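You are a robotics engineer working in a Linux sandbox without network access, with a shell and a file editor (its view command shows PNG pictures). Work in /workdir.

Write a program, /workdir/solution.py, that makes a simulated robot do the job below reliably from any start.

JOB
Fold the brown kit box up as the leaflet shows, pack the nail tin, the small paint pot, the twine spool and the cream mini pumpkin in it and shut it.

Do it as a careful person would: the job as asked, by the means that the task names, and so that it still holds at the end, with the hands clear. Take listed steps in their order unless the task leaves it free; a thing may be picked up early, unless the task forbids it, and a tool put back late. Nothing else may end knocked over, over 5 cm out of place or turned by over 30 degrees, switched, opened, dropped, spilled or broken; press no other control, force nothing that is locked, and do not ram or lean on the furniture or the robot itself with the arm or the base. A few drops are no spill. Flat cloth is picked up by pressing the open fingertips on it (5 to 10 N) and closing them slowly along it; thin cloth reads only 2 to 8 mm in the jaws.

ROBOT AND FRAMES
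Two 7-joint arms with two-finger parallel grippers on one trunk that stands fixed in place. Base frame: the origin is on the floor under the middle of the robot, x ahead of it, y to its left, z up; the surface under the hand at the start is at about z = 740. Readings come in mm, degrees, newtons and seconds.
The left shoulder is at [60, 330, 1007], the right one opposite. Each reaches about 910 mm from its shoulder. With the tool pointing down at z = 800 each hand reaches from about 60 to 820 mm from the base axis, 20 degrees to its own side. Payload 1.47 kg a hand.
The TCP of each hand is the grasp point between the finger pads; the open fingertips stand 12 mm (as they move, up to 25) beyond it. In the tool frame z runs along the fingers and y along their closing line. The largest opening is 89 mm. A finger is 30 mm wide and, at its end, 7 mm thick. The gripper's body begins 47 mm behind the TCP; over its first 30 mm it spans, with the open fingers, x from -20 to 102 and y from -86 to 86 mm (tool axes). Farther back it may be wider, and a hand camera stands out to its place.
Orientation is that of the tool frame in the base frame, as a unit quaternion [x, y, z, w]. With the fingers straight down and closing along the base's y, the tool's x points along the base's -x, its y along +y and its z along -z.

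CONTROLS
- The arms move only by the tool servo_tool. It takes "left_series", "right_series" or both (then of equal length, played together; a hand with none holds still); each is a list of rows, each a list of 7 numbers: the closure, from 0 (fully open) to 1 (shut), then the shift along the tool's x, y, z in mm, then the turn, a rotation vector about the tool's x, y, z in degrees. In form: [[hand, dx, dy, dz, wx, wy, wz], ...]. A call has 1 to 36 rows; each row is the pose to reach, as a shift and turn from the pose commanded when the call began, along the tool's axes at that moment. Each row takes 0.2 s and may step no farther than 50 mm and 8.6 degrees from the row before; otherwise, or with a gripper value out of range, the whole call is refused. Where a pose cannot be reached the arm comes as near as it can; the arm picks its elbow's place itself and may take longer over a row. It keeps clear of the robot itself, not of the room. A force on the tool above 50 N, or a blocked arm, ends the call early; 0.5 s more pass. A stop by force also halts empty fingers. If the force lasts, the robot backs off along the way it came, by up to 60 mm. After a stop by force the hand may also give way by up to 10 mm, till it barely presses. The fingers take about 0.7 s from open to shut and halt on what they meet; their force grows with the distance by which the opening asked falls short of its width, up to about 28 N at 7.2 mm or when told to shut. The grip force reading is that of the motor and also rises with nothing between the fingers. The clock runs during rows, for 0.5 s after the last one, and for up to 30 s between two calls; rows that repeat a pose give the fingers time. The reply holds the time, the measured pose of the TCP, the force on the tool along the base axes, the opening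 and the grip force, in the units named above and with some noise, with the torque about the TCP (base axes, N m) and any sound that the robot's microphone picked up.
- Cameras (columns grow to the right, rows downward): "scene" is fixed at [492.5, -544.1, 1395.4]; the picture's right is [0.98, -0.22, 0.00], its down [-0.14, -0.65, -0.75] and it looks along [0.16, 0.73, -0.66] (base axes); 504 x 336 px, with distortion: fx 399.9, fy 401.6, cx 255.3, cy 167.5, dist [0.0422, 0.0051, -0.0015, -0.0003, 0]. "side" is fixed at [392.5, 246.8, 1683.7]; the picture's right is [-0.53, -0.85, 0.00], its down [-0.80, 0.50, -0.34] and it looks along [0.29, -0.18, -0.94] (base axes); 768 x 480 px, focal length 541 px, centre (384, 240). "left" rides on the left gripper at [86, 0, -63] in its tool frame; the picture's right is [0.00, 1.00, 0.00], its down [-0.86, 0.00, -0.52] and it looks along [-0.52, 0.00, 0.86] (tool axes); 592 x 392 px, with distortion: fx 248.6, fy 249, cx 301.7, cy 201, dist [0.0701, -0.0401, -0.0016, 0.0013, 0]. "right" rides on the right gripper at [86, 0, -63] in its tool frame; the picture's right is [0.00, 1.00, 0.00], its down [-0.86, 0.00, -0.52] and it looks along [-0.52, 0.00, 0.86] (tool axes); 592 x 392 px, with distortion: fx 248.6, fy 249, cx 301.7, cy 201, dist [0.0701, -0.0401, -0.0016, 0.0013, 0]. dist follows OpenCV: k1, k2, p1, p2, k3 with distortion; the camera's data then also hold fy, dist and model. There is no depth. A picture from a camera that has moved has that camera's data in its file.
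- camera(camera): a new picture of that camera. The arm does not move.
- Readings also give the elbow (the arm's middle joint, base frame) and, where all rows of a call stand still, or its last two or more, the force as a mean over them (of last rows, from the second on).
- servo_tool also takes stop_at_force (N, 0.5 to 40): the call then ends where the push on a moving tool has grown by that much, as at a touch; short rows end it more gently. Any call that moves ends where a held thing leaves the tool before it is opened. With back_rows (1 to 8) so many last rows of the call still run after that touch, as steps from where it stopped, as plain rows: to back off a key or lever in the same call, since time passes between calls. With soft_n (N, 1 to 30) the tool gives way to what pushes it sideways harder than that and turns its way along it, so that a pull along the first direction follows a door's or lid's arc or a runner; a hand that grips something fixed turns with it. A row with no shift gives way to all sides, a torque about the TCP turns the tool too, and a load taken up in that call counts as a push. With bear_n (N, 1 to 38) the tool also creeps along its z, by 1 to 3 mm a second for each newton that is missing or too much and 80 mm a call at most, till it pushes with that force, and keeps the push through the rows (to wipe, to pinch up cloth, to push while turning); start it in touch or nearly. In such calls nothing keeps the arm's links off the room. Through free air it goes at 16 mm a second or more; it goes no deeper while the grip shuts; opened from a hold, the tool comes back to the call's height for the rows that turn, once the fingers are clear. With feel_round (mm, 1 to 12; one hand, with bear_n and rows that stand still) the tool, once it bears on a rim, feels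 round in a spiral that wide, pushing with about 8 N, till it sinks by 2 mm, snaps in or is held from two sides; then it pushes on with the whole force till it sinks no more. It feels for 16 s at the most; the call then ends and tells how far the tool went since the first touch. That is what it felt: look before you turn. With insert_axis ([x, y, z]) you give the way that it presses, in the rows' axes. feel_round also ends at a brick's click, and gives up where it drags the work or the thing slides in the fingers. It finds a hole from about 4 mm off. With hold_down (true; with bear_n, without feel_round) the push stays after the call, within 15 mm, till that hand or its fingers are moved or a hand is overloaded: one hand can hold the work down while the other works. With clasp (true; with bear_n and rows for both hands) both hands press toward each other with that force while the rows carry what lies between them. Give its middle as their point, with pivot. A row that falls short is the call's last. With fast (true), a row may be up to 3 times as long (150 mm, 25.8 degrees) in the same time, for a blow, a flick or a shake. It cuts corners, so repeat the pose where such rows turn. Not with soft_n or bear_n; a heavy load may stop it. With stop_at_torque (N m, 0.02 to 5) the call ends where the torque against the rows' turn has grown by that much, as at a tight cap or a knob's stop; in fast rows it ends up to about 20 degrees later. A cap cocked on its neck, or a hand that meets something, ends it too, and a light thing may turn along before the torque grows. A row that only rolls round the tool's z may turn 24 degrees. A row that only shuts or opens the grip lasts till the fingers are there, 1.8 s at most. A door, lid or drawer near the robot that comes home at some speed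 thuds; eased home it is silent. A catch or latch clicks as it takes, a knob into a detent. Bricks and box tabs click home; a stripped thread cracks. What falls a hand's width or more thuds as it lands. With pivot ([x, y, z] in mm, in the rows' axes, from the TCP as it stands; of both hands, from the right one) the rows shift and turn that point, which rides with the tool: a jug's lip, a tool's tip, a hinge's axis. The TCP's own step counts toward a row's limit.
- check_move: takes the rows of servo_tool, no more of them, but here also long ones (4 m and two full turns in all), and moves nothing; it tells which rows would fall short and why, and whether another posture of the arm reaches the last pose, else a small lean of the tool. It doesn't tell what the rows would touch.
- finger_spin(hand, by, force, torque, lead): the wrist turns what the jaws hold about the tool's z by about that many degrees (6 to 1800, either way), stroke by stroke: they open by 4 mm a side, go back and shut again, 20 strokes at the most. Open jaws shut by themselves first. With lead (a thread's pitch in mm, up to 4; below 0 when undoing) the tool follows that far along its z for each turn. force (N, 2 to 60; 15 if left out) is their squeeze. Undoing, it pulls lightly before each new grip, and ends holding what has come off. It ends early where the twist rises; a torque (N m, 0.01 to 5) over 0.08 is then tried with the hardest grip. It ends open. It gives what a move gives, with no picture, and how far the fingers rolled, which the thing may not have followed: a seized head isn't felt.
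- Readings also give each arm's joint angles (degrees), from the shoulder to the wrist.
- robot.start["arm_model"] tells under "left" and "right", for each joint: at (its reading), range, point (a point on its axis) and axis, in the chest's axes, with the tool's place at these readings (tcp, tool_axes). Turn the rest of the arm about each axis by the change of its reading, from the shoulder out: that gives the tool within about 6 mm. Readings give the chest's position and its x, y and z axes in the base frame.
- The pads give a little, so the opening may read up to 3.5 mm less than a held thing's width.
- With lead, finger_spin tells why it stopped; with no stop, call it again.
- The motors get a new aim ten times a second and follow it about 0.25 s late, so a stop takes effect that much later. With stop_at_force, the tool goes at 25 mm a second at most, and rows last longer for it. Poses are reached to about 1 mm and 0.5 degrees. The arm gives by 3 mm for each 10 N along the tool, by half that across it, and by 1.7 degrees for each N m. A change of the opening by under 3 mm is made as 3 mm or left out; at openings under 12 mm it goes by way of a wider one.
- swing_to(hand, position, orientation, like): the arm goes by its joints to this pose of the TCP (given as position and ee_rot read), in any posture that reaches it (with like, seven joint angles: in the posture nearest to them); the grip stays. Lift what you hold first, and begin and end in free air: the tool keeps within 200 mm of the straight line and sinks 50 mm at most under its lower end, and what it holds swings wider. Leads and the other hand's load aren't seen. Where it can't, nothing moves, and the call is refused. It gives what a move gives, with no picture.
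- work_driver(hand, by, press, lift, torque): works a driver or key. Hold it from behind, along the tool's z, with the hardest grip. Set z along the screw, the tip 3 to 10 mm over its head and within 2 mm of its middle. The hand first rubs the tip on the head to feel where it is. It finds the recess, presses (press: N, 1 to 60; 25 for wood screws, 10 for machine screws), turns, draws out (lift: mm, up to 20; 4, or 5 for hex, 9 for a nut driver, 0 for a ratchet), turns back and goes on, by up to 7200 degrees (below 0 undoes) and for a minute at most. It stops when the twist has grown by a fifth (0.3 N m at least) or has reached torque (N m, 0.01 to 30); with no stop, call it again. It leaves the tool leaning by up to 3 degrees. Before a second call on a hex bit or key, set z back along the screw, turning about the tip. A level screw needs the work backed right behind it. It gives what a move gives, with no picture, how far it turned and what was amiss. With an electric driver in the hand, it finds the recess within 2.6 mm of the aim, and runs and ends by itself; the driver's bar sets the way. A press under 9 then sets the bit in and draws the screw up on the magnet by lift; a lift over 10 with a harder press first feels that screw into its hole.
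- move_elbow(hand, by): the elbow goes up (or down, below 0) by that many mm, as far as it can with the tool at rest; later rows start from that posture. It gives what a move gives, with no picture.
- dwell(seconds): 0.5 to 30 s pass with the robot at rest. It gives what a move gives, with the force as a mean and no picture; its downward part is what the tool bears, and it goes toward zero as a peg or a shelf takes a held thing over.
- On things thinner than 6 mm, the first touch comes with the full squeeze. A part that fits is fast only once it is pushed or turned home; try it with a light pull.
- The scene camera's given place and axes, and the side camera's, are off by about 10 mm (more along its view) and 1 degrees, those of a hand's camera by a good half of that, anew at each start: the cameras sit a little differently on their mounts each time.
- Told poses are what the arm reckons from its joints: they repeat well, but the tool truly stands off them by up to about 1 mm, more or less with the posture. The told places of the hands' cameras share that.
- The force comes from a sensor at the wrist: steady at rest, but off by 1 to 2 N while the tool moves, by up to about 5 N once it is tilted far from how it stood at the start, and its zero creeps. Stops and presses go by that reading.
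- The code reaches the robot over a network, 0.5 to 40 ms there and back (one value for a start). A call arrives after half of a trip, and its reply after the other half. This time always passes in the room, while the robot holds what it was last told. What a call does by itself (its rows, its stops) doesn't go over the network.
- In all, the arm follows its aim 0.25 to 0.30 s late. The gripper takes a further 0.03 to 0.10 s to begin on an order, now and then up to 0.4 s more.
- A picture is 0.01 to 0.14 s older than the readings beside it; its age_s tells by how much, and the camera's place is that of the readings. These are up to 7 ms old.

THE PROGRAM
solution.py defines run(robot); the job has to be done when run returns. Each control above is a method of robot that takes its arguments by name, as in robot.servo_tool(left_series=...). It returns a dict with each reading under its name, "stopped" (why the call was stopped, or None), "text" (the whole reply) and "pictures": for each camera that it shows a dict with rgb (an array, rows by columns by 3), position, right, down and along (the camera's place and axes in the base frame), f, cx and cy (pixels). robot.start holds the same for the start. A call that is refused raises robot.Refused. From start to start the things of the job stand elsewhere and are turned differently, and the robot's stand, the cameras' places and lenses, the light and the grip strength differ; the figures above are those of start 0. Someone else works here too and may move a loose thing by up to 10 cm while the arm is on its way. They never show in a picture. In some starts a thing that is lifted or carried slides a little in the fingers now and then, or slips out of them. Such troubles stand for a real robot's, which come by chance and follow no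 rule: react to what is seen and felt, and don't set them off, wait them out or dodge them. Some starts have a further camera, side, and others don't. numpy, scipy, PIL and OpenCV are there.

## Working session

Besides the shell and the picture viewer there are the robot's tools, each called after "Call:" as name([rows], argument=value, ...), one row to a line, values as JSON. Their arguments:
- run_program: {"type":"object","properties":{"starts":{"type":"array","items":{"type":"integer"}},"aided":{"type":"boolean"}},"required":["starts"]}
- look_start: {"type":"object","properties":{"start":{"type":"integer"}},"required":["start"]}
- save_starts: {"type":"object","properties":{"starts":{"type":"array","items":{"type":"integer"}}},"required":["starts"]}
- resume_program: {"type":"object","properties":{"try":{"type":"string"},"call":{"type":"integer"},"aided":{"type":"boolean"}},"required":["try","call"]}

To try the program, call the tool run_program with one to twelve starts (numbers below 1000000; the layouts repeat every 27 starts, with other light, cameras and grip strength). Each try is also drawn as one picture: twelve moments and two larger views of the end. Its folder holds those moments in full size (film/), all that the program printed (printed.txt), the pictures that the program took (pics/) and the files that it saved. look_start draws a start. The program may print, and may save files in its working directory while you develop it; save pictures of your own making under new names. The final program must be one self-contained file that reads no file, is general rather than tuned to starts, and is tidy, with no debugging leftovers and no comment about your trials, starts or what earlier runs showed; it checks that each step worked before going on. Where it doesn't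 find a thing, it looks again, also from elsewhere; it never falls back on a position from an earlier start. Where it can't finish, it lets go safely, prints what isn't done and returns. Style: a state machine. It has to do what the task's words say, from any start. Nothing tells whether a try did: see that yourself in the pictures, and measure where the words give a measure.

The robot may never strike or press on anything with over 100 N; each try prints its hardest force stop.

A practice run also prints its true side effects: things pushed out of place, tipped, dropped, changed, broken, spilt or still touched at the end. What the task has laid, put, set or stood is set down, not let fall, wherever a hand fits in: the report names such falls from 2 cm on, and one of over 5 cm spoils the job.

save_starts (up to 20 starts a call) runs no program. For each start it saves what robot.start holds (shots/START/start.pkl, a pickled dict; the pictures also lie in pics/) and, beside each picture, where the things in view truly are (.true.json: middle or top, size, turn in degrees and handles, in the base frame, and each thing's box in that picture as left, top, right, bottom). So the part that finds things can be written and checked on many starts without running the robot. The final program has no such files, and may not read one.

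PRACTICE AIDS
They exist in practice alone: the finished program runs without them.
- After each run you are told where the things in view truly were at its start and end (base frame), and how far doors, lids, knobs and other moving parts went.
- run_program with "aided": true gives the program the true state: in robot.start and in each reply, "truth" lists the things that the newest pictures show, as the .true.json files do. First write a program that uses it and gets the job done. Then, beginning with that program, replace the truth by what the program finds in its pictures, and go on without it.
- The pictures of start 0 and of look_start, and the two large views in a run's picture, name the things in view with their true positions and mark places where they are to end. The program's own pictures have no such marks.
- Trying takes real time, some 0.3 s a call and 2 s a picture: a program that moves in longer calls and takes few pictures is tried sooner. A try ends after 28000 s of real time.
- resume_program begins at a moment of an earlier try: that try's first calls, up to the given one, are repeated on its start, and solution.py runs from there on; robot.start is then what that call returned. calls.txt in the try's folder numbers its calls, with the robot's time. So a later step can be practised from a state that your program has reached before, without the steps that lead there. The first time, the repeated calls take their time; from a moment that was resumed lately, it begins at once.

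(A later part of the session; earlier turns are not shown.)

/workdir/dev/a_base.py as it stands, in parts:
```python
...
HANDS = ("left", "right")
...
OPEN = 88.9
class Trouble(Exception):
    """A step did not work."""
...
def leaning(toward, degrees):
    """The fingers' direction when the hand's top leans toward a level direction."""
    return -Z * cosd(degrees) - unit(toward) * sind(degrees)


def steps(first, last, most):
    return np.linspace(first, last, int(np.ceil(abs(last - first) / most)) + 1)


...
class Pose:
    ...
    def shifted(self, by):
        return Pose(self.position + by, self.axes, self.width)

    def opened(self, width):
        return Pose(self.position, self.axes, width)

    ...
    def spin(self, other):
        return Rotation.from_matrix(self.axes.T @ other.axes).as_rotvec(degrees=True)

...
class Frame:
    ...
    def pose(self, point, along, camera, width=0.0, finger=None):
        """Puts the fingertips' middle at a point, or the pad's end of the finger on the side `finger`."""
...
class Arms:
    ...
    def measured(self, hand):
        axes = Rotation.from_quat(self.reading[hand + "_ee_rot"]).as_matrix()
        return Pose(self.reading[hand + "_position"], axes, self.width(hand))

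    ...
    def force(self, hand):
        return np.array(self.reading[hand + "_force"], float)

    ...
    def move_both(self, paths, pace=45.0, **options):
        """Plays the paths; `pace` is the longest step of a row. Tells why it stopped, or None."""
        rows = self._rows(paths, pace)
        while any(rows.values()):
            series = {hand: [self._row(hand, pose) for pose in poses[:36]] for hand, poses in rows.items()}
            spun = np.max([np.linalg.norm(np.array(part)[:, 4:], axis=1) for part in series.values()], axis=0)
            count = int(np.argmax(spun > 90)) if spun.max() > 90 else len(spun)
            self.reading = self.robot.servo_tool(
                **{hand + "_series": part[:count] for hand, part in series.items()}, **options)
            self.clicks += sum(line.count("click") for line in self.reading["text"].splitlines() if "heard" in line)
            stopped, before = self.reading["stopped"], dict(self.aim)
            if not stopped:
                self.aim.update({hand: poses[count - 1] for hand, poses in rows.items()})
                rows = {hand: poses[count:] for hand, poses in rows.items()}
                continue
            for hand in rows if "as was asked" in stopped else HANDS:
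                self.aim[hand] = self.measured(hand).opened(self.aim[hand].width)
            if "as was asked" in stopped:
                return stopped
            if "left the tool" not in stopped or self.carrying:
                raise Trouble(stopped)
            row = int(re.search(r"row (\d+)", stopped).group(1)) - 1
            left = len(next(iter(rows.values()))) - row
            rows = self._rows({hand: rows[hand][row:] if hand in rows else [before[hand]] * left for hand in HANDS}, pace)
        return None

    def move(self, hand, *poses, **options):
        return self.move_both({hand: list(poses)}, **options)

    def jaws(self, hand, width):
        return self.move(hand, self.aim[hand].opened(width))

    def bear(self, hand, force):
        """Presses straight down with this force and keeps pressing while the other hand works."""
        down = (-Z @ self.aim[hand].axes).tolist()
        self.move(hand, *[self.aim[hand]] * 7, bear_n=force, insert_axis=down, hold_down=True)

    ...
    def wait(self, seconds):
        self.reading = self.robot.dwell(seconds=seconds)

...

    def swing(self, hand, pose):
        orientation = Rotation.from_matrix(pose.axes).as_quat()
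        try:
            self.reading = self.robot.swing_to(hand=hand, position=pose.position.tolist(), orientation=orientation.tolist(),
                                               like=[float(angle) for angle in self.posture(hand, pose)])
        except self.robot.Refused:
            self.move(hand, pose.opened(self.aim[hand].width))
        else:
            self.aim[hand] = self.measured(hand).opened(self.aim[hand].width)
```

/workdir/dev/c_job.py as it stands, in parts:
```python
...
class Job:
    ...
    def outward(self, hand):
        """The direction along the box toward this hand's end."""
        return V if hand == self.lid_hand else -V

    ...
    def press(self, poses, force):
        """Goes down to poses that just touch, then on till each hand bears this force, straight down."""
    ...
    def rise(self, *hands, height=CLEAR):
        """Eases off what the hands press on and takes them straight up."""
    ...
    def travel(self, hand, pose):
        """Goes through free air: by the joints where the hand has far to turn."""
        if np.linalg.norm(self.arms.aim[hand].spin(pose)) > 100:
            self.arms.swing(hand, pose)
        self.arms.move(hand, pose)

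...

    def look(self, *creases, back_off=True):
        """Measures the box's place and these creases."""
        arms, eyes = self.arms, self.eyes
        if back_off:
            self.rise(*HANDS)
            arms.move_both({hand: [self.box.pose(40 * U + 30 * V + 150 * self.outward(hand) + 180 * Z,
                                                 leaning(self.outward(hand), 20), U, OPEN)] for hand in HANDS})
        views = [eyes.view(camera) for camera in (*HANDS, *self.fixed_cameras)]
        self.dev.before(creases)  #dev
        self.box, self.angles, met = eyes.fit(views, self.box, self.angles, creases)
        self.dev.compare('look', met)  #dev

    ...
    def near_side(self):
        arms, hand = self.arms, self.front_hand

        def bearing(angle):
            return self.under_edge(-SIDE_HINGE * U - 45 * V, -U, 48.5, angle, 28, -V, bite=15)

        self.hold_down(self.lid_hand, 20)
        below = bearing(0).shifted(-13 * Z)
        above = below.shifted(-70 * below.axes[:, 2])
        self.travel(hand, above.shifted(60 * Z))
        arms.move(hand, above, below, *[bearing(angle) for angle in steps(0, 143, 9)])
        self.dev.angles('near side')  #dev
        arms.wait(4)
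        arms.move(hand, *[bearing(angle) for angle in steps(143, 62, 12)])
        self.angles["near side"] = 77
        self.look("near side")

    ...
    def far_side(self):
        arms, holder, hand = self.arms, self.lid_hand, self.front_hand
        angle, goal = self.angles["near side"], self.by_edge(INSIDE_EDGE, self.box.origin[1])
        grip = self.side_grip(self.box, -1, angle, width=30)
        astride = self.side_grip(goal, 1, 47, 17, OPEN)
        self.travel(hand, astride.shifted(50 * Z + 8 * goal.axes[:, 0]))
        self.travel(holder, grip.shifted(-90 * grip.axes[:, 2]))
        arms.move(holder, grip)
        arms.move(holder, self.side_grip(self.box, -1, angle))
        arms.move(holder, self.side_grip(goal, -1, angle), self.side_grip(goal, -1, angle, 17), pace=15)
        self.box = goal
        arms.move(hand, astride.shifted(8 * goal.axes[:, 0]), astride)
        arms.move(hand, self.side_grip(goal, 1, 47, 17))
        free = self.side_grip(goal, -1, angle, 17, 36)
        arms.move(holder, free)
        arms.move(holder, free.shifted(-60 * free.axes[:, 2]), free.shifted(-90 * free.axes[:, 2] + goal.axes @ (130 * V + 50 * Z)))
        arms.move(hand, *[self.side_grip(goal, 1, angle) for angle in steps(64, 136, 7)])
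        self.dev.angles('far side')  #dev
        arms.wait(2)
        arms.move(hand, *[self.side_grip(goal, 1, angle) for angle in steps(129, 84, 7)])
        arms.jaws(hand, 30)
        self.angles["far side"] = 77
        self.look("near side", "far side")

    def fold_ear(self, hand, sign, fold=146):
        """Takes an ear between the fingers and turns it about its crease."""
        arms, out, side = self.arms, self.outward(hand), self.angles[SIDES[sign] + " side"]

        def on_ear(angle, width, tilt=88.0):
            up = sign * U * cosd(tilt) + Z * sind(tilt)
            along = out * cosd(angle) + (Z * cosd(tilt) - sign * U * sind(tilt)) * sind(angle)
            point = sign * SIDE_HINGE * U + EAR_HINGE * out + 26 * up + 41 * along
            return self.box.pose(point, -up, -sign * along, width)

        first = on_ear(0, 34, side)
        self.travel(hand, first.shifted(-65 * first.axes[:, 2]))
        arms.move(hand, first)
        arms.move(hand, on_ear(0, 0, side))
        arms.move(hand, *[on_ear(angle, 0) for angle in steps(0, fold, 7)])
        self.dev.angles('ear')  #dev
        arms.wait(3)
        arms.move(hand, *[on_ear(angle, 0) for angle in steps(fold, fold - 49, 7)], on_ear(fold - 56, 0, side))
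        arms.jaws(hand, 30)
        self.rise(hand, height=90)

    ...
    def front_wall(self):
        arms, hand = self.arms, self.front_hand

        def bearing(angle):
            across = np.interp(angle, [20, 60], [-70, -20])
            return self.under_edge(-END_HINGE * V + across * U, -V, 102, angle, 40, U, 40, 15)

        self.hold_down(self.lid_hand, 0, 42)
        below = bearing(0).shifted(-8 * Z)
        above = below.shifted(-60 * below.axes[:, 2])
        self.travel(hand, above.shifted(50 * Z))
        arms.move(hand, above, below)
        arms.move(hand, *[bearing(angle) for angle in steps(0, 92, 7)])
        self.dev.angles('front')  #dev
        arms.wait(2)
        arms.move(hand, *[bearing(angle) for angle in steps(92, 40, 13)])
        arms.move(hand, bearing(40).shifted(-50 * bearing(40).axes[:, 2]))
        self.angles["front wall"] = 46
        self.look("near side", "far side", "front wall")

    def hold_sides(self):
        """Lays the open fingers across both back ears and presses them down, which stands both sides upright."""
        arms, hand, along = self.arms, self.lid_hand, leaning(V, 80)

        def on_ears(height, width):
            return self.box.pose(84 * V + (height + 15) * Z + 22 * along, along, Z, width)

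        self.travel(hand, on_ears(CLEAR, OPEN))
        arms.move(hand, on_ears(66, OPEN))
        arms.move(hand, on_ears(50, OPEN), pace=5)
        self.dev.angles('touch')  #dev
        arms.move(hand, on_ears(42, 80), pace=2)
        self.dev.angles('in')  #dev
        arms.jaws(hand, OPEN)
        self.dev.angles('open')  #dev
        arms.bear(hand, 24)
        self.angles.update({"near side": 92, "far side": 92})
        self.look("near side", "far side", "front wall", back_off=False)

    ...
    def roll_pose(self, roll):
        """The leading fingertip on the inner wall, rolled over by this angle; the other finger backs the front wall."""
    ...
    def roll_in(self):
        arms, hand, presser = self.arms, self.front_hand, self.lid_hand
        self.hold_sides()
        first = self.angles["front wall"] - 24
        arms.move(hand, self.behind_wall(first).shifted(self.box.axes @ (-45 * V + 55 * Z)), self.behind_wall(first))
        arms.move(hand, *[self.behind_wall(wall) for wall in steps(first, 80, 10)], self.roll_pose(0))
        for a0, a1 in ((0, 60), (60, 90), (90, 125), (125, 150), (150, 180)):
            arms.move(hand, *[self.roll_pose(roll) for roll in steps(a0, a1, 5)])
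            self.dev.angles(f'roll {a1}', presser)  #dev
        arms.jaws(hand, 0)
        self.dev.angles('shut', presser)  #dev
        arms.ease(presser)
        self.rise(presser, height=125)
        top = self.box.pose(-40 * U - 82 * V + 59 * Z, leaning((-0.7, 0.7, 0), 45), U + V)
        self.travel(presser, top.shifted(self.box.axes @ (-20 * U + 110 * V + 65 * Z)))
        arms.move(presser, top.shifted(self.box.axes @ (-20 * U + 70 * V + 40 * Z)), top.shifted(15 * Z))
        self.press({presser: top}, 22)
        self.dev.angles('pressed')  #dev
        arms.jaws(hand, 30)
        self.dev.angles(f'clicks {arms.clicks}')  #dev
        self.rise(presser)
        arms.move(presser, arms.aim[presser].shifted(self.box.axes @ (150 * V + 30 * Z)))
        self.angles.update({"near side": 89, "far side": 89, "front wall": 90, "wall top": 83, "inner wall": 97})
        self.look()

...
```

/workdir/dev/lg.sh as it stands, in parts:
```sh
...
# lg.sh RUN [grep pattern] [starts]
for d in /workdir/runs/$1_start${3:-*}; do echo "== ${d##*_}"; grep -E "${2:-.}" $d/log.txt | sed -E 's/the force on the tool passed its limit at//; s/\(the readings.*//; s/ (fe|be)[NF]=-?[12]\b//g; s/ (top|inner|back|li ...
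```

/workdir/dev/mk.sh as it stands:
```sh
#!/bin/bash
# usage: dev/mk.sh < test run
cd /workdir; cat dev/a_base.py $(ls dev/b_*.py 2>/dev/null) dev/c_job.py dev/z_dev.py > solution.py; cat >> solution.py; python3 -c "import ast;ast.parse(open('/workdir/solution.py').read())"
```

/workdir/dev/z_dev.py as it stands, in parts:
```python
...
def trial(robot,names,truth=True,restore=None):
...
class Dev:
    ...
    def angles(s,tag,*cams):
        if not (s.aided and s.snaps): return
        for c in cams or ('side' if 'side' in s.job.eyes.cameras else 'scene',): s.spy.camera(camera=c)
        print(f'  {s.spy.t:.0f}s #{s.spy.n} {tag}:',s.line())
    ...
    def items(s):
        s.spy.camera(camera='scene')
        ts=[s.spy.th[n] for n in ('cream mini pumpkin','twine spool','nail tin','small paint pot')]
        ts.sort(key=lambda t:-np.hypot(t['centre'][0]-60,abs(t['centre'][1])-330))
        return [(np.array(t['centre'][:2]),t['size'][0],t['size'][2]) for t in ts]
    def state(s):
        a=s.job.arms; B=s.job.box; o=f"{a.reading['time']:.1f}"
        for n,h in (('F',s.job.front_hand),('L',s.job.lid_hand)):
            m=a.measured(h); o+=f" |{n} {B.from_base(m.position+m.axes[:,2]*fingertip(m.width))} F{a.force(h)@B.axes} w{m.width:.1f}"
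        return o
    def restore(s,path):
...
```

```bash
cd /workdir; python3 - <<'E'
p='dev/a_base.py'; s=open(p).read()
s=s.replace('''            if not stopped:
                self.aim.update({hand: poses[count - 1] for hand, poses in rows.items()})
''','''            if not stopped:
                self.aim.update({hand: poses[count - 1] for hand, poses in rows.items()})
                if any(float(miss) > 10 for miss in re.findall(r"short by ([\\d.]+) mm", self.reading["text"])):
                    self.aim.update({hand: self.measured(hand).opened(self.aim[hand].width) for hand in rows})
                    raise Trouble("a pose is out of reach")
''')
s=s.replace('''    def swing(self, hand, pose):''','''    def twisted(self, hand):
        """Whether the wrist has flipped over on its way."""
        joints = self.reading[hand + "_joint angles"]
        return abs(joints[4]) > 95 or joints[5] < 0

    def swing(self, hand, pose):''')
open(p,'w').write(s)
p='dev/c_job.py'; s=open(p).read()
s=s.replace("if np.linalg.norm(self.arms.aim[hand].spin(pose)) > 100:","if np.linalg.norm(self.arms.aim[hand].spin(pose)) > 100 or self.arms.twisted(hand):")
s=s.replace('''        self.press({presser: top}, 22)
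        self.dev.angles('pressed')  #dev
        arms.jaws(hand, 30)
        self.dev.angles(f'clicks {arms.clicks}')  #dev
        self.rise(presser)
        arms.move(presser, arms.aim[presser].shifted(self.box.axes @ (150 * V + 30 * Z)))
''','''        self.press({presser: top}, 24)
        self.dev.angles('pressed')  #dev
        clicks = arms.clicks
        arms.jaws(hand, 22)
        self.dev.angles(f'clicks {arms.clicks}')  #dev
        for _ in range(4):
            if arms.clicks >= clicks + 2 or arms.force(presser)[2] > 38:
                break
            arms.move(presser, arms.aim[presser].shifted(-2.5 * Z))
            self.pressed[presser] -= 2.5 * Z
            self.dev.angles(f'clicks {arms.clicks} {arms.force(presser)}')  #dev
        self.rise(presser)
        arms.move(presser, arms.aim[presser].shifted(self.box.axes @ (110 * V + 40 * Z)))
        self.travel(presser, self.looking_pose(presser))
''')
s=s.replace('''    def look(self, *creases, back_off=True):''','''    def looking_pose(self, hand):
        out = self.outward(hand)
        return self.box.pose(40 * U + 30 * V + 150 * out + 180 * Z, leaning(out, 20), U, OPEN)

    def look(self, *creases, back_off=True):''')
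s=s.replace('''            arms.move_both({hand: [self.box.pose(40 * U + 30 * V + 150 * self.outward(hand) + 180 * Z,
                                                 leaning(self.outward(hand), 20), U, OPEN)] for hand in HANDS})
''','''            arms.move_both({hand: [self.looking_pose(hand)] for hand in HANDS})
''')
# simpler hold
s=s.replace('''        arms.move(hand, on_ears(50, OPEN), pace=5)
        self.dev.angles('touch')  #dev
        arms.move(hand, on_ears(42, 80), pace=2)
        self.dev.angles('in')  #dev
        arms.jaws(hand, OPEN)
        self.dev.angles('open')  #dev
        arms.bear(hand, 24)
''','''        arms.move(hand, on_ears(50, OPEN), pace=5)
        arms.move(hand, on_ears(42, 80), pace=2)
        arms.jaws(hand, OPEN)
        arms.bear(hand, 24)
''')
s=s.replace('''        for a0, a1 in ((0, 60), (60, 90), (90, 125), (125, 150), (150, 180)):
            arms.move(hand, *[self.roll_pose(roll) for roll in steps(a0, a1, 5)])
            self.dev.angles(f'roll {a1}', presser)  #dev
''','''        arms.move(hand, *[self.roll_pose(roll) for roll in steps(0, 180, 4)])
''')
s=s.replace("        self.dev.angles('ear')  #dev\n        arms.wait(3)","        arms.wait(3)")
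s=s.replace("        self.dev.angles('near side')  #dev\n","").replace("        self.dev.angles('far side')  #dev\n","").replace("        self.dev.angles('front')  #dev\n        arms.wait(2)","        arms.wait(2)")
open(p,'w').write(s)
p='dev/z_dev.py'; s=open(p).read()
s=s.replace("""w{m.width:.1f}"
""","""w{m.width:.1f} q{np.array(a.reading[h+'_joint angles']).round().astype(int)}"
""")
open(p,'w').write(s)
E
dev/mk.sh <<'EOF'
def run(robot): trial(robot,'survey lay_out near_side far_side fold_ears front_wall roll_in back_wall lid_parts pack_all shut')
EOF
```

```text
(no output)
```

Call:
run_program(starts=[2,8,12,21,22,26], aided=true)

```text
start 2: the program ran to its end; ended at 523 s after 314 calls; force stops 0; side effects: none; picture: runs/058_start2/film.png
truly, at the start (base frame, mm): brown kit box middle [596.0, 140.0, 741.0], turned 169.0 degrees; nail tin middle [722.0, 450.0, 753.0], turned 172.0 degrees; brown kit box inside top [595.0, 138.0, 743.0], turned 169.0 degrees; small paint pot middle [796.0, 221.0, 757.0], turned 13.0 degrees; twine spool middle [817.0, 28.0, 757.0], turned 148.0 degrees; cream mini pumpkin middle [782.0, -93.0, 758.0], turned 87.0 degrees; brown kit box right front ear middle [508.0, 266.0, 741.0], turned to -0.0 degrees (shut 90.0, open 0.0); brown kit box right lid wing middle [457.0, -46.0, 741.0], turned to 0.0 degrees (shut 90.0, open 0.0); brown kit box right side middle [487.0, 161.0, 741.0], turned to 0.0 degrees (shut 90.0, open 0.0); brown kit box lid flap middle [538.0, -157.0, 741.0], turned to 0.0 degrees (shut 90.0, open 0.0); brown kit box right back ear middle [467.0, 58.0, 741.0], turned to 0.0 degrees (shut 90.0, open 0.0); brown kit box lid middle [556.0, -63.0, 741.0], turned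 to 0.0 degrees (shut 90.0, open 0.0); brown kit box wall top middle [621.0, 271.0, 741.0], turned to -0.0 degrees (shut 90.0, open 0.0); brown kit box front wall middle [616.0, 244.0, 741.0], turned to -0.0 degrees (shut 90.0, open 0.0); brown kit box inner wall middle [626.0, 297.0, 741.0], turned to 0.0 degrees (shut 90.0, open 0.0); brown kit box back wall middle [575.0, 36.0, 741.0], turned to -0.0 degrees (shut 90.0, open 0.0)
truly, at the end (base frame, mm): brown kit box middle [505.0, 80.0, 741.0], turned 179.0 degrees; brown kit box inside top [505.0, 79.0, 743.0], turned 179.0 degrees; brown kit box wall top middle [506.0, 159.0, 790.0], turned to 81.5 degrees (shut 90.0, open 0.0); brown kit box front wall middle [506.0, 162.0, 766.0], turned to 89.5 degrees (shut 90.0, open 0.0); brown kit box inner wall middle [506.0, 155.0, 767.0], turned to 97.5 degrees (shut 90.0, open 0.0); brown kit box lid flap middle [506.0, 151.0, 766.0], turned to 88.1 degrees (shut 90.0, open 0.0); brown kit box lid middle [505.0, 75.0, 788.0], turned to 92.0 degrees (shut 90.0, open 0.0); brown kit box back wall middle [503.0, -2.0, 766.0], turned to 89.4 degrees (shut 90.0, open 0.0); brown kit box left lid wing middle [587.0, 76.0, 769.0], turned to 87.7 degrees (shut 90.0, open 0.0); brown kit box left side middle [591.0, 79.0, 766.0], turned to 89.4 degrees (shut 90.0, open 0.0); brown kit box right lid wing middle [422.0, 79.0, 769.0], turned to 87.8 degrees (shut 90.0, open 0.0); brown kit box right side middle [418.0, 82.0, 766.0], turned to 90.0 degrees (shut 90.0, open 0.0); napkin holder middle [580.0, -455.0, 774.0], turned -90.0 degrees; kit box leaflet middle [971.0, 142.0, 873.0], turned -91.0 degrees
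truly, parts that move: brown kit box right front ear turns from 90 (shut) to 0 (open) degrees: -0 at the start, -1.7 to 146.6 on the way, 89.6 at the end; brown kit box right lid wing turns from 90 (shut) to 0 (open) degrees: 0 at the start, 0 to 126.3 on the way, 87.8 at the end; brown kit box right side turns from 90 (shut) to 0 (open) degrees: 0 at the start, 0 to 135.2 on the way, 90 at the end; brown kit box lid flap turns from 90 (shut) to 0 (open) degrees: 0 at the start, 0 to 139.7 on the way, 88.1 at the end; brown kit box right back ear turns from 90 (shut) to 0 (open) degrees: 0 at the start, -1.7 to 168 on the way, 91.8 at the end; brown kit box lid turns from 90 (shut) to 0 (open) degrees: 0 at the start, -2.7 to 92 on the way, 92 at the end; brown kit box wall top turns from 90 (shut) to 0 (open) degrees: -0 at the start, -0 to 83.7 on the way, 81.5 at the end; brown kit box front wall turns from 90 (shut) to 0 (open) degrees: -0 at the start, -0 to 90.2 on the way, 89.5 at the end

start 8: the program ran to its end; ended at 260 s after 163 calls; force stops 0; side effects: none; picture: runs/058_start8/film.png
truly, at the start (base frame, mm): brown kit box middle [548.0, 202.0, 741.0], turned 2.0 degrees; nail tin middle [794.0, 368.0, 753.0], turned 85.0 degrees; brown kit box inside top [548.0, 204.0, 743.0], turned 2.0 degrees; small paint pot middle [758.0, 76.0, 757.0], turned -85.0 degrees; twine spool middle [691.0, -98.0, 757.0], turned 120.0 degrees; cream mini pumpkin middle [739.0, 244.0, 758.0], turned 45.0 degrees; brown kit box left back ear middle [434.0, 303.0, 741.0], turned to 0.0 degrees (shut 90.0, open 0.0); brown kit box left lid wing middle [440.0, 408.0, 741.0], turned to 0.0 degrees (shut 90.0, open 0.0); brown kit box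 inner wall middle [554.0, 42.0, 741.0], turned to 0.0 degrees (shut 90.0, open 0.0); brown kit box left side middle [437.0, 198.0, 741.0], turned to 0.0 degrees (shut 90.0, open 0.0); brown kit box back wall middle [544.0, 308.0, 741.0], turned to -0.0 degrees (shut 90.0, open 0.0); brown kit box left front ear middle [441.0, 91.0, 741.0], turned to -0.0 degrees (shut 90.0, open 0.0); brown kit box wall top middle [553.0, 69.0, 741.0], turned to -0.0 degrees (shut 90.0, open 0.0); brown kit box lid middle [540.0, 408.0, 741.0], turned to 0.0 degrees (shut 90.0, open 0.0); brown kit box front wall middle [552.0, 97.0, 741.0], turned to -0.0 degrees (shut 90.0, open 0.0); brown kit box lid flap middle [537.0, 504.0, 741.0], turned to 0.0 degrees (shut 90.0, open 0.0)
truly, at the end (base frame, mm): brown kit box middle [357.0, -13.0, 61.0], turned -170.0 degrees; nail tin middle [794.0, 368.0, 753.0], turned 85.0 degrees; brown kit box inside top [357.0, -11.0, 59.0], turned -170.0 degrees; small paint pot middle [758.0, 76.0, 757.0], turned -85.0 degrees; twine spool middle [691.0, -98.0, 757.0], turned 120.0 degrees; cream mini pumpkin middle [739.0, 244.0, 758.0], turned 45.0 degrees
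truly, parts that move: brown kit box left back ear turns from 90 (shut) to 0 (open) degrees: 0 at the start, -3 to 146 on the way, 83.4 at the end; brown kit box left lid wing turns from 90 (shut) to 0 (open) degrees: 0 at the start, 0 to 0 on the way, 0 at the end; brown kit box inner wall turns from 90 (shut) to 0 (open) degrees: 0 at the start, 0 to 6.1 on the way, 1.4 at the end; brown kit box left side turns from 90 (shut) to 0 (open) degrees: 0 at the start, 0 to 135.9 on the way, 77.7 at the end; brown kit box back wall turns from 90 (shut) to 0 (open) degrees: -0 at the start, -0.2 to -0 on the way, -0 at the end; brown kit box left front ear turns from 90 (shut) to 0 (open) degrees: -0 at the start, -3 to 146.6 on the way, 83.5 at the end; brown kit box wall top turns from 90 (shut) to 0 (open) degrees: -0 at the start, -0 to 7.1 on the way, 1.4 at the end; brown kit box lid turns from 90 (shut) to 0 (open) degrees: 0 at the start, 0 to 0.1 on the way, 0 at the end
failed Trouble('stopped in row 10 (left hand): the arm was blocked (forearm on the other arm); the commande

start 12: the program ran to its end; ended at 495 s after 297 calls; force stops 0; side effects: kit box lid is still touched; picture: runs/058_start12/film.png
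truly, at the start (base frame, mm): brown kit box middle [594.0, -2.0, 741.0], turned 21.0 degrees; nail tin middle [836.0, 32.0, 753.0], turned -34.0 degrees; brown kit box inside top [594.0, 0.0, 743.0], turned 21.0 degrees; small paint pot middle [761.0, 181.0, 757.0], turned 152.0 degrees; twine spool middle [831.0, -187.0, 757.0], turned 125.0 degrees; cream mini pumpkin middle [738.0, -250.0, 758.0], turned -85.0 degrees; brown kit box left lid wing middle [426.0, 158.0, 741.0], turned to 0.0 degrees (shut 90.0, open 0.0); brown kit box lid middle [521.0, 191.0, 741.0], turned to -0.0 degrees (shut 90.0, open 0.0); brown kit box left back ear middle [453.0, 57.0, 741.0], turned to 0.0 degrees (shut 90.0, open 0.0); brown kit box lid flap middle [486.0, 281.0, 741.0], turned to 0.0 degrees (shut 90.0, open 0.0); brown kit box back wall middle [556.0, 97.0, 741.0], turned to -0.0 degrees (shut 90.0, open 0.0); brown kit box left front ear middle [529.0, -142.0, 741.0], turned to -0.0 degrees (shut 90.0, open 0.0); brown kit box right lid wing middle [613.0, 230.0, 741.0], turned to 0.0 degrees (shut 90.0, open 0.0); brown kit box left side middle [491.0, -41.0, 741.0], turned to 0.0 degrees (shut 90.0, open 0.0); brown kit box right back ear middle [660.0, 136.0, 741.0], turned to 0.0 degrees (shut 90.0, open 0.0); brown kit box wall top middle [642.0, -126.0, 741.0], turned to -0.0 degrees (shut 90.0, open 0.0)
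truly, at the end (base frame, mm): brown kit box middle [545.0, -78.0, 741.0], turned 2.0 degrees; nail tin middle [784.0, -32.0, 753.0], turned -97.0 degrees; brown kit box inside top [545.0, -76.0, 743.0], turned 2.0 degrees; small paint pot middle [504.0, -38.0, 761.0], turned 76.0 degrees; twine spool middle [578.0, -35.0, 760.0], turned -154.0 degrees; cream mini pumpkin middle [507.0, -100.0, 761.0], turned -2.0 degrees; brown kit box left lid wing middle [457.0, -60.0, 845.0], turned to 71.5 degrees (shut 90.0, open 0.0); brown kit box right lid wing middle [632.0, -54.0, 845.0], turned to 71.6 degrees (shut 90.0, open 0.0); brown kit box lid middle [544.0, -41.0, 852.0], turned to 34.3 degrees (shut 90.0, open 0.0); brown kit box lid flap middle [546.0, -103.0, 907.0], turned to 79.8 degrees (shut 90.0, open 0.0); brown kit box left side middle [458.0, -81.0, 766.0], turned to 89.3 degrees (shut 90.0, open 0.0); brown kit box left back ear middle [483.0, -4.0, 766.0], turned to 95.7 degrees (shut 90.0, open 0.0); brown kit box wall top middle [548.0, -156.0, 790.0], turned to 80.1 degrees (shut 90.0, open 0.0); brown kit box back wall middle [543.0, 3.0, 766.0], turned to 90.7 degrees (shut 90.0, open 0.0); brown kit box right side middle [632.0, -75.0, 766.0], turned to 88.8 degrees (shut 90.0, open 0.0); brown kit box right back ear middle [603.0, -1.0, 766.0], turned to 96.9 degrees (shut 90.0, open 0.0)
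truly, parts that move: brown kit box left lid wing turns from 90 (shut) to 0 (open) degrees: 0 at the start, 0 to 126.4 on the way, 71.5 at the end; brown kit box lid turns from 90 (shut) to 0 (open) degrees: -0 at the start, -4 to 37.1 on the way, 34.3 at the end; brown kit box left back ear turns from 90 (shut) to 0 (open) degrees: 0 at the start, -0.3 to 168.3 on the way, 95.7 at the end; brown kit box lid flap turns from 90 (shut) to 0 (open) degrees: 0 at the start, -1.3 to 140 on the way, 79.8 at the end; brown kit box back wall turns from 90 (shut) to 0 (open) degrees: -0 at the start, -0.9 to 90.7 on the way, 90.7 at the end; brown kit box left front ear turns from 90 (shut) to 0 (open) degrees: -0 at the start, -0.3 to 146.3 on the way, 89.6 at the end; brown kit box right lid wing turns from 90 (shut) to 0 (open) degrees: 0 at the start, 0 to 125.6 on the way, 71.6 at the end; brown kit box left side turns from 90 (shut) to 0 (open) degrees: 0 at the start, 0 to 134.3 on the way, 89.3 at the end
failed Trouble('a pose is out of reach')

start 21: the program ran to its end; ended at 345 s after 215 calls; force stops 0; side effects: kit box front is still touched; kit box inner is still touched; picture: runs/058_start21/film.png
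truly, at the start (base frame, mm): brown kit box middle [594.0, 58.0, 741.0], turned 21.0 degrees; nail tin middle [868.0, 193.0, 753.0], turned -151.0 degrees; brown kit box inside top [593.0, 60.0, 743.0], turned 21.0 degrees; small paint pot middle [793.0, 215.0, 757.0], turned 160.0 degrees; twine spool middle [758.0, 141.0, 757.0], turned -162.0 degrees; cream mini pumpkin middle [819.0, 0.0, 758.0], turned -137.0 degrees; brown kit box left front ear middle [529.0, -82.0, 741.0], turned to -0.0 degrees (shut 90.0, open 0.0); brown kit box left side middle [491.0, 18.0, 741.0], turned to 0.0 degrees (shut 90.0, open 0.0); brown kit box front wall middle [632.0, -41.0, 741.0], turned to -0.0 degrees (shut 90.0, open 0.0); brown kit box left lid wing middle [425.0, 218.0, 741.0], turned to 0.0 degrees (shut 90.0, open 0.0); brown kit box wall top middle [642.0, -66.0, 741.0], turned to -0.0 degrees (shut 90.0, open 0.0); brown kit box inner wall middle [651.0, -92.0, 741.0], turned to 0.0 degrees (shut 90.0, open 0.0); brown kit box left back ear middle [453.0, 117.0, 741.0], turned to 0.0 degrees (shut 90.0, open 0.0); brown kit box lid middle [520.0, 251.0, 741.0], turned to -0.0 degrees (shut 90.0, open 0.0); brown kit box lid flap middle [486.0, 340.0, 741.0], turned to 0.0 degrees (shut 90.0, open 0.0); brown kit box back wall middle [556.0, 157.0, 741.0], turned to -0.0 degrees (shut 90.0, open 0.0)
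truly, at the end (base frame, mm): brown kit box middle [539.0, -61.0, 742.0], turned 0.0 degrees; nail tin middle [868.0, 193.0, 753.0], turned -151.0 degrees; brown kit box inside top [539.0, -59.0, 743.0], turned 0.0 degrees; small paint pot middle [793.0, 215.0, 757.0], turned 160.0 degrees; twine spool middle [758.0, 141.0, 757.0], turned -162.0 degrees; cream mini pumpkin middle [819.0, 0.0, 758.0], turned -137.0 degrees; brown kit box wall top middle [539.0, -139.0, 791.0], turned to 82.3 degrees (shut 90.0, open 0.0); brown kit box inner wall middle [539.0, -136.0, 767.0], turned to 98.2 degrees (shut 90.0, open 0.0); brown kit box front wall middle [539.0, -143.0, 766.0], turned to 89.6 degrees (shut 90.0, open 0.0); brown kit box right front ear middle [597.0, -140.0, 767.0], turned to 89.6 degrees (shut 90.0, open 0.0); brown kit box right side middle [626.0, -62.0, 766.0], turned to 88.9 degrees (shut 90.0, open 0.0); brown kit box right lid wing middle [642.0, 128.0, 810.0], turned to 0.0 degrees (shut 90.0, open 0.0); brown kit box lid flap middle [542.0, 207.0, 860.0], turned to 0.0 degrees (shut 90.0, open 0.0); brown kit box left side middle [453.0, -60.0, 766.0], turned to 88.9 degrees (shut 90.0, open 0.0); brown kit box right back ear middle [600.0, 14.0, 766.0], turned to 95.7 degrees (shut 90.0, open 0.0); brown kit box lid middle [541.0, 126.0, 809.0], turned to -0.7 degrees (shut 90.0, open 0.0)
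truly, parts that move: brown kit box left front ear turns from 90 (shut) to 0 (open) degrees: -0 at the start, -2.8 to 145.9 on the way, 89.6 at the end; brown kit box left side turns from 90 (shut) to 0 (open) degrees: 0 at the start, 0 to 135.8 on the way, 88.9 at the end; brown kit box front wall turns from 90 (shut) to 0 (open) degrees: -0 at the start, -0 to 90.5 on the way, 89.6 at the end; brown kit box left lid wing turns from 90 (shut) to 0 (open) degrees: 0 at the start, 0 to 126.4 on the way, 71.5 at the end; brown kit box wall top turns from 90 (shut) to 0 (open) degrees: -0 at the start, -0 to 82.8 on the way, 82.3 at the end; brown kit box inner wall turns from 90 (shut) to 0 (open) degrees: 0 at the start, 0 to 111.1 on the way, 98.2 at the end; brown kit box left back ear turns from 90 (shut) to 0 (open) degrees: 0 at the start, -2.8 to 171.3 on the way, 98.1 at the end; brown kit box lid turns from 90 (shut) to 0 (open) degrees: -0 at the start, -1.6 to 13.6 on the way, -0.7 at the end
failed Trouble('a pose is out of reach')

start 22: the program ran to its end; ended at 329 s after 211 calls; force stops 1, the hardest at 66 N; side effects: kit box inner is still touched; kit box lid is still touched; picture: runs/058_start22/film.png
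truly, at the start (base frame, mm): brown kit box middle [622.0, 29.0, 741.0], turned 158.0 degrees; nail tin middle [859.0, 278.0, 753.0], turned -155.0 degrees; brown kit box inside top [621.0, 27.0, 743.0], turned 158.0 degrees; small paint pot middle [881.0, 130.0, 757.0], turned 50.0 degrees; twine spool middle [809.0, -138.0, 757.0], turned -67.0 degrees; cream mini pumpkin middle [812.0, -34.0, 758.0], turned -78.0 degrees; brown kit box right front ear middle [559.0, 169.0, 741.0], turned to -0.0 degrees (shut 90.0, open 0.0); brown kit box right lid wing middle [451.0, -129.0, 741.0], turned to 0.0 degrees (shut 90.0, open 0.0); brown kit box right side middle [519.0, 70.0, 741.0], turned to 0.0 degrees (shut 90.0, open 0.0); brown kit box right back ear middle [480.0, -28.0, 741.0], turned to 0.0 degrees (shut 90.0, open 0.0); brown kit box lid middle [545.0, -163.0, 741.0], turned to 0.0 degrees (shut 90.0, open 0.0); brown kit box lid flap middle [510.0, -252.0, 741.0], turned to 0.0 degrees (shut 90.0, open 0.0); brown kit box front wall middle [661.0, 127.0, 741.0], turned to -0.0 degrees (shut 90.0, open 0.0); brown kit box wall top middle [671.0, 152.0, 741.0], turned to -0.0 degrees (shut 90.0, open 0.0); brown kit box inner wall middle [681.0, 177.0, 741.0], turned to 0.0 degrees (shut 90.0, open 0.0); brown kit box back wall middle [583.0, -70.0, 741.0], turned to -0.0 degrees (shut 90.0, open 0.0)
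truly, at the end (base frame, mm): brown kit box middle [479.0, 30.0, 749.0], turned 179.0 degrees; nail tin middle [859.0, 278.0, 753.0], turned -155.0 degrees; brown kit box inside top [479.0, 28.0, 751.0], turned 179.0 degrees; small paint pot middle [881.0, 130.0, 757.0], turned 50.0 degrees; twine spool middle [809.0, -138.0, 757.0], turned -67.0 degrees; cream mini pumpkin middle [812.0, -34.0, 758.0], turned -78.0 degrees; brown kit box inner wall middle [476.0, 166.0, 775.0], turned to 71.0 degrees (shut 90.0, open 0.0); brown kit box right lid wing middle [378.0, -178.0, 726.0], turned to -0.3 degrees (shut 90.0, open 0.0); brown kit box wall top middle [482.0, 163.0, 751.0], turned to 19.4 degrees (shut 90.0, open 0.0); brown kit box left front ear middle [543.0, 118.0, 797.0], turned to 66.2 degrees (shut 90.0, open 0.0); brown kit box front wall middle [481.0, 135.0, 750.0], turned to 0.0 degrees (shut 90.0, open 0.0); brown kit box lid middle [476.0, -177.0, 749.0], turned to 0.2 degrees (shut 90.0, open 0.0); brown kit box lid flap middle [474.0, -272.0, 748.0], turned to 0.7 degrees (shut 90.0, open 0.0); brown kit box right front ear middle [412.0, 113.0, 765.0], turned to 83.1 degrees (shut 90.0, open 0.0); brown kit box left side middle [568.0, 28.0, 792.0], turned to 68.1 degrees (shut 90.0, open 0.0); brown kit box right back ear middle [406.0, -56.0, 763.0], turned to 70.8 degrees (shut 90.0, open 0.0)
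truly, parts that move: brown kit box right front ear turns from 90 (shut) to 0 (open) degrees: -0 at the start, -0.2 to 146.4 on the way, 83.1 at the end; brown kit box right lid wing turns from 90 (shut) to 0 (open) degrees: 0 at the start, -0.3 to 0 on the way, -0.3 at the end; brown kit box right side turns from 90 (shut) to 0 (open) degrees: 0 at the start, 0 to 133 on the way, 76.2 at the end; brown kit box right back ear turns from 90 (shut) to 0 (open) degrees: 0 at the start, -0.3 to 146.5 on the way, 70.8 at the end; brown kit box lid turns from 90 (shut) to 0 (open) degrees: 0 at the start, -0.2 to 1 on the way, 0.2 at the end; brown kit box lid flap turns from 90 (shut) to 0 (open) degrees: 0 at the start, 0 to 0.7 on the way, 0.7 at the end; brown kit box front wall turns from 90 (shut) to 0 (open) degrees: -0 at the start, -0 to 90 on the way, 0 at the end; brown kit box wall top turns from 90 (shut) to 0 (open) degrees: -0 at the start, -0 to 70.2 on the way, 19.4 at the end
failed Trouble('stopped in row 10 (right hand): the force on the tool passed its limit at 66 N (the reading

start 26: the program ran to its end; ended at 547 s after 333 calls; force stops 0; side effects: cream mini pumpkin was let fall 5 cm into its place; picture: runs/058_start26/film.png
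truly, at the start (base frame, mm): brown kit box middle [536.0, 78.0, 741.0], turned 159.0 degrees; nail tin middle [750.0, 350.0, 753.0], turned -143.0 degrees; brown kit box inside top [535.0, 76.0, 743.0], turned 159.0 degrees; small paint pot middle [775.0, 268.0, 757.0], turned 60.0 degrees; twine spool middle [825.0, 107.0, 757.0], turned 172.0 degrees; cream mini pumpkin middle [798.0, 10.0, 758.0], turned 7.0 degrees; brown kit box inner wall middle [594.0, 227.0, 741.0], turned to -0.0 degrees (shut 90.0, open 0.0); brown kit box wall top middle [585.0, 201.0, 741.0], turned to -0.0 degrees (shut 90.0, open 0.0); brown kit box right front ear middle [472.0, 218.0, 741.0], turned to -0.0 degrees (shut 90.0, open 0.0); brown kit box front wall middle [574.0, 176.0, 741.0], turned to -0.0 degrees (shut 90.0, open 0.0); brown kit box lid middle [460.0, -114.0, 741.0], turned to -0.0 degrees (shut 90.0, open 0.0); brown kit box lid flap middle [425.0, -204.0, 741.0], turned to 0.0 degrees (shut 90.0, open 0.0); brown kit box right lid wing middle [366.0, -80.0, 741.0], turned to 0.0 degrees (shut 90.0, open 0.0); brown kit box left lid wing middle [552.0, -154.0, 741.0], turned to 0.0 degrees (shut 90.0, open 0.0); brown kit box back wall middle [497.0, -21.0, 741.0], turned to -0.0 degrees (shut 90.0, open 0.0); brown kit box left front ear middle [678.0, 137.0, 741.0], turned to -0.0 degrees (shut 90.0, open 0.0)
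truly, at the end (base frame, mm): brown kit box inside top [503.0, 73.0, 743.0], turned 179.0 degrees; cream mini pumpkin middle [748.0, 87.0, 757.0], turned -41.0 degrees; brown kit box wall top middle [505.0, 153.0, 790.0], turned to 79.7 degrees (shut 90.0, open 0.0); brown kit box front wall middle [505.0, 156.0, 766.0], turned to 89.5 degrees (shut 90.0, open 0.0); brown kit box inner wall middle [505.0, 149.0, 767.0], turned to 99.3 degrees (shut 90.0, open 0.0); brown kit box lid flap middle [505.0, 145.0, 765.0], turned to 87.9 degrees (shut 90.0, open 0.0); brown kit box lid middle [503.0, 69.0, 787.0], turned to 92.3 degrees (shut 90.0, open 0.0); brown kit box back wall middle [501.0, -7.0, 766.0], turned to 89.7 degrees (shut 90.0, open 0.0); brown kit box left lid wing middle [586.0, 70.0, 768.0], turned to 87.7 degrees (shut 90.0, open 0.0); brown kit box left side middle [590.0, 72.0, 766.0], turned to 89.4 degrees (shut 90.0, open 0.0); brown kit box right lid wing middle [420.0, 74.0, 768.0], turned to 87.8 degrees (shut 90.0, open 0.0); brown kit box right side middle [417.0, 76.0, 766.0], turned to 89.7 degrees (shut 90.0, open 0.0); napkin holder middle [580.0, -455.0, 774.0], turned -90.0 degrees; kit box leaflet middle [980.0, 162.0, 873.0], turned -90.0 degrees
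truly, parts that move: brown kit box inner wall turns from 90 (shut) to 0 (open) degrees: -0 at the start, -0 to 112 on the way, 99.3 at the end; brown kit box wall top turns from 90 (shut) to 0 (open) degrees: -0 at the start, -0 to 82 on the way, 79.7 at the end; brown kit box right front ear turns from 90 (shut) to 0 (open) degrees: -0 at the start, -0.2 to 146.5 on the way, 89.6 at the end; brown kit box front wall turns from 90 (shut) to 0 (open) degrees: -0 at the start, -0 to 90.4 on the way, 89.5 at the end; brown kit box lid turns from 90 (shut) to 0 (open) degrees: -0 at the start, -1.8 to 92.3 on the way, 92.3 at the end; brown kit box lid flap turns from 90 (shut) to 0 (open) degrees: 0 at the start, 0 to 139.7 on the way, 87.9 at the end; brown kit box right lid wing turns from 90 (shut) to 0 (open) degrees: 0 at the start, 0 to 126.7 on the way, 87.8 at the end; brown kit box left lid wing turns from 90 (shut) to 0 (open) degrees: 0 at the start, 0 to 126.8 on the way, 87.7 at the end
```

```bash
cd /workdir; for s in 8 21 22 12 26 2; do echo == $s; sed -n '/shut:/,$p' runs/058_start$s/log.txt | sed -E 's/the force on the tool passed its limit at//; s/\(the readings.*//; s/; the commanded pose.*//; s/ (fe|be)[NF]=-?[0-9]+\b//g; s/ (top|inner|back|lid)=-?1\b//g; s/ t0//; s/  +/ /g; s/out of reach, approached as far as the arm can//' | grep -vE "lid part|ear:|look" | cut -c1-170; done; tail -5 runs/058_start8/log.txt | cut -c1-250
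```

```text
== 8
== 21
 255s #158 shut: d[-0.3 -0.7] 0.5 sN=92 sF=92 front=90 top=70 inner=111
 270s #169 pressed: d[ 0.7 -0.7] 0.5 sN=92 sF=92 front=90 top=70 inner=110
!! 271 roll_in:805 heard: click, click
 271s #171 clicks 2: d[ 0.7 -0.7] -0.5 t1 sN=89 sF=89 front=90 top=83 inner=96
 317s #198 back: d[-0.7 -0.9] -0.3 t1 sN=89 sF=89 front=90 top=83 inner=98 lid=14
!! 345 fold_lid_part:897 left hand : row 11 (row 11: the arm is stretched; short by 11.0 mm and 4.0 degrees)
!! FAILED lid_parts:907 fold_lid_part:897 travel:576 move:181 move_both:166 Trouble('a pose is out of reach')
== 22
 269s #166 shut: d[ 1.6 -0.8] -0.3 sN=92 sF=92 front=90 top=69 inner=111
 283s #177 pressed: d[1.6 0.2] -0.3 sN=92 sF=92 front=90 top=69 inner=111
 285s #179 clicks 0: d[1.6 0.2] -0.3 t2 sN=92 sF=92 front=90 top=70 inner=109
 286s #181 clicks 0 [-3.4 -2.5 27.2]: d[1.6 0.2] -0.3 t2 sN=92 sF=92 front=90 top=70 inner=109
 286s #183 clicks 0 [-4.5 -3.7 30.3]: d[1.6 0.2] -0.3 t2 sN=92 sF=92 front=90 top=70 inner=109
 287s #185 clicks 0 [-5.4 -4.7 34.5]: d[1.6 0.2] -0.3 t2 sN=92 sF=92 front=90 top=70 inner=109
 288s #187 clicks 0 [-5.6 -4.9 37.1]: d[ 1.6 -0.8] -0.3 t2 sN=92 sF=92 front=90 top=70 inner=109
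 (truth used)
!! 329 back_wall:867 stopped in row 10 (right hand): 66 N 
!! FAILED back_wall:867 move:181 move_both:174 Trouble('stopped in row 10 (right hand): 66 N 
== 12
 250s #154 shut: d[0.1 0.1] -0.0 sN=92 sF=92 front=90 top=70 inner=110
 263s #164 pressed: d[-1.9 -0.9] -0.0 t1 sN=88 sF=91 front=90 top=70 inner=110
!! 265 roll_in:805 heard: click, click
 265s #166 clicks 2: d[-1.9 -0.9] -0.0 sN=89 sF=89 front=90 top=82 inner=97
 310s #192 back: d[-1. -0.2] -0.1 t1 sN=89 sF=89 front=90 top=82 inner=98 lid=14
!! 338 fold_lid_part:897 left hand : row 11 (row 11: the arm is stretched; short by 7.0 mm and 2.0 degrees)
 484s #289 raised: d[2.1 0.8] 0.2 sN=89 front=90 top=80 inner=99 back=91 lid=37 wN=72 wF=72 flap=80
 491s #294 by: d[ 2.1 -5.2] 0.2 sN=89 sF=89 top=80 back=91 lid=35 wN=72 wF=72 flap=80
!! 495 tuck_wings:998 left hand : row 5 (row 5: the arm is stretched; short by 18.0 mm and 0.0 degrees)
!! FAILED shut:1026 tuck_wings:998 move:181 move_both:166 Trouble('a pose is out of reach')
== 26
 266s #168 shut: d[ 0.3 -1.1] -0.3 sN=92 sF=92 front=90 top=69 inner=112
 280s #178 pressed: d[ 0.3 -0.1] -0.3 sN=92 sF=92 front=90 top=68 inner=112
!! 281 roll_in:805 heard: click, click
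 281s #180 clicks 2: d[ 0.3 -0.1] -0.3 t1 sN=89 sF=89 front=90 top=82 inner=97
 326s #207 back: d[-1.4 -1.1] -0.2 t1 sN=89 sF=89 front=90 top=82 inner=99 lid=14
!! 399 pack:932 stopped in row 2 (left hand): the held thing left the tool
 504s #306 raised: d[-0.8 -1.1] -0.1 sN=90 front=90 top=80 inner=99 back=91 lid=36 wN=72 wF=72 flap=80
 511s #311 by: d[-0.9 -5.1] -0.1 sN=90 sF=89 top=80 back=91 lid=35 wN=72 wF=72 flap=80
 522s #316 wings: d[-4.9 -7. ] -1.1 sN=90 sF=89 front=90 top=80 inner=99 lid=67 wN=88 wF=87 flap=80
 532s #323 front: d[-3.9 -9.1] -1.1 front=90 top=80 inner=99 back=91 lid=68 wN=88 wF=87 flap=80
 536s #325 flap in: d[-2.9 -8.1] -1.1 front=90 top=80 inner=99 back=86 lid=82 wN=88 wF=87 flap=122
== 2
 249s #150 shut: d[0.8 0.6] -0.2 sN=92 sF=92 front=90 top=70 inner=111
 263s #160 pressed: d[-0.2 -0.4] -0.2 sN=92 sF=92 front=90 top=69 inner=111
!! 264 roll_in:805 heard: click, click
 264s #162 clicks 2: d[-0.2 0.6] -0.2 t1 sN=89 sF=89 front=90 top=84 inner=95
 310s #189 back: d[-1.7 0.2] -0.2 t1 sN=89 sF=89 front=90 top=84 inner=97 lid=14
 480s #287 raised: d[-1.4 1.1] 0.3 sN=90 front=90 top=82 inner=98 back=91 lid=37 wN=71 wF=72 flap=80
 487s #292 by: d[-2.4 -2.9] 0.3 sN=90 sF=89 top=82 back=91 lid=36 wN=71 wF=72 flap=80
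 497s #297 wings: d[-1.4 -6.9] -1.7 sN=90 sF=89 front=90 top=82 inner=98 lid=66 wN=88 wF=87 flap=80
 508s #304 front: d[-0.4 -7.9] -1.7 front=90 top=82 inner=98 back=91 lid=68 wN=88 wF=87 flap=80
 512s #306 flap in: d[ 0.6 -5.9] -0.7 front=90 top=82 inner=98 back=86 lid=81 wN=88 wF=87 flap=122
!! 250 hold_sides:761 heard: thud
257s #162 look9 [436.2 -84.8] -0.4 met[0 2 0 6] sN=87 sF=92 front=46 | d[-79.7  71.2] 10.4 t175  
  (truth used)
!! 260 roll_in:792 right hand out of reach, approached as far as the arm can: row 9 (row 9: the arm would meet the other arm; short by 19.0 mm and 3.0 degrees) / the left forearm leant on something, up to 37 N / hardest press of base, trunk or arm so
!! FAILED roll_in:792 move:181 move_both:174 Trouble('stopped in row 10 (left hand): the arm was blocked (forearm on the other arm); the commanded pose is now the measured one')
```

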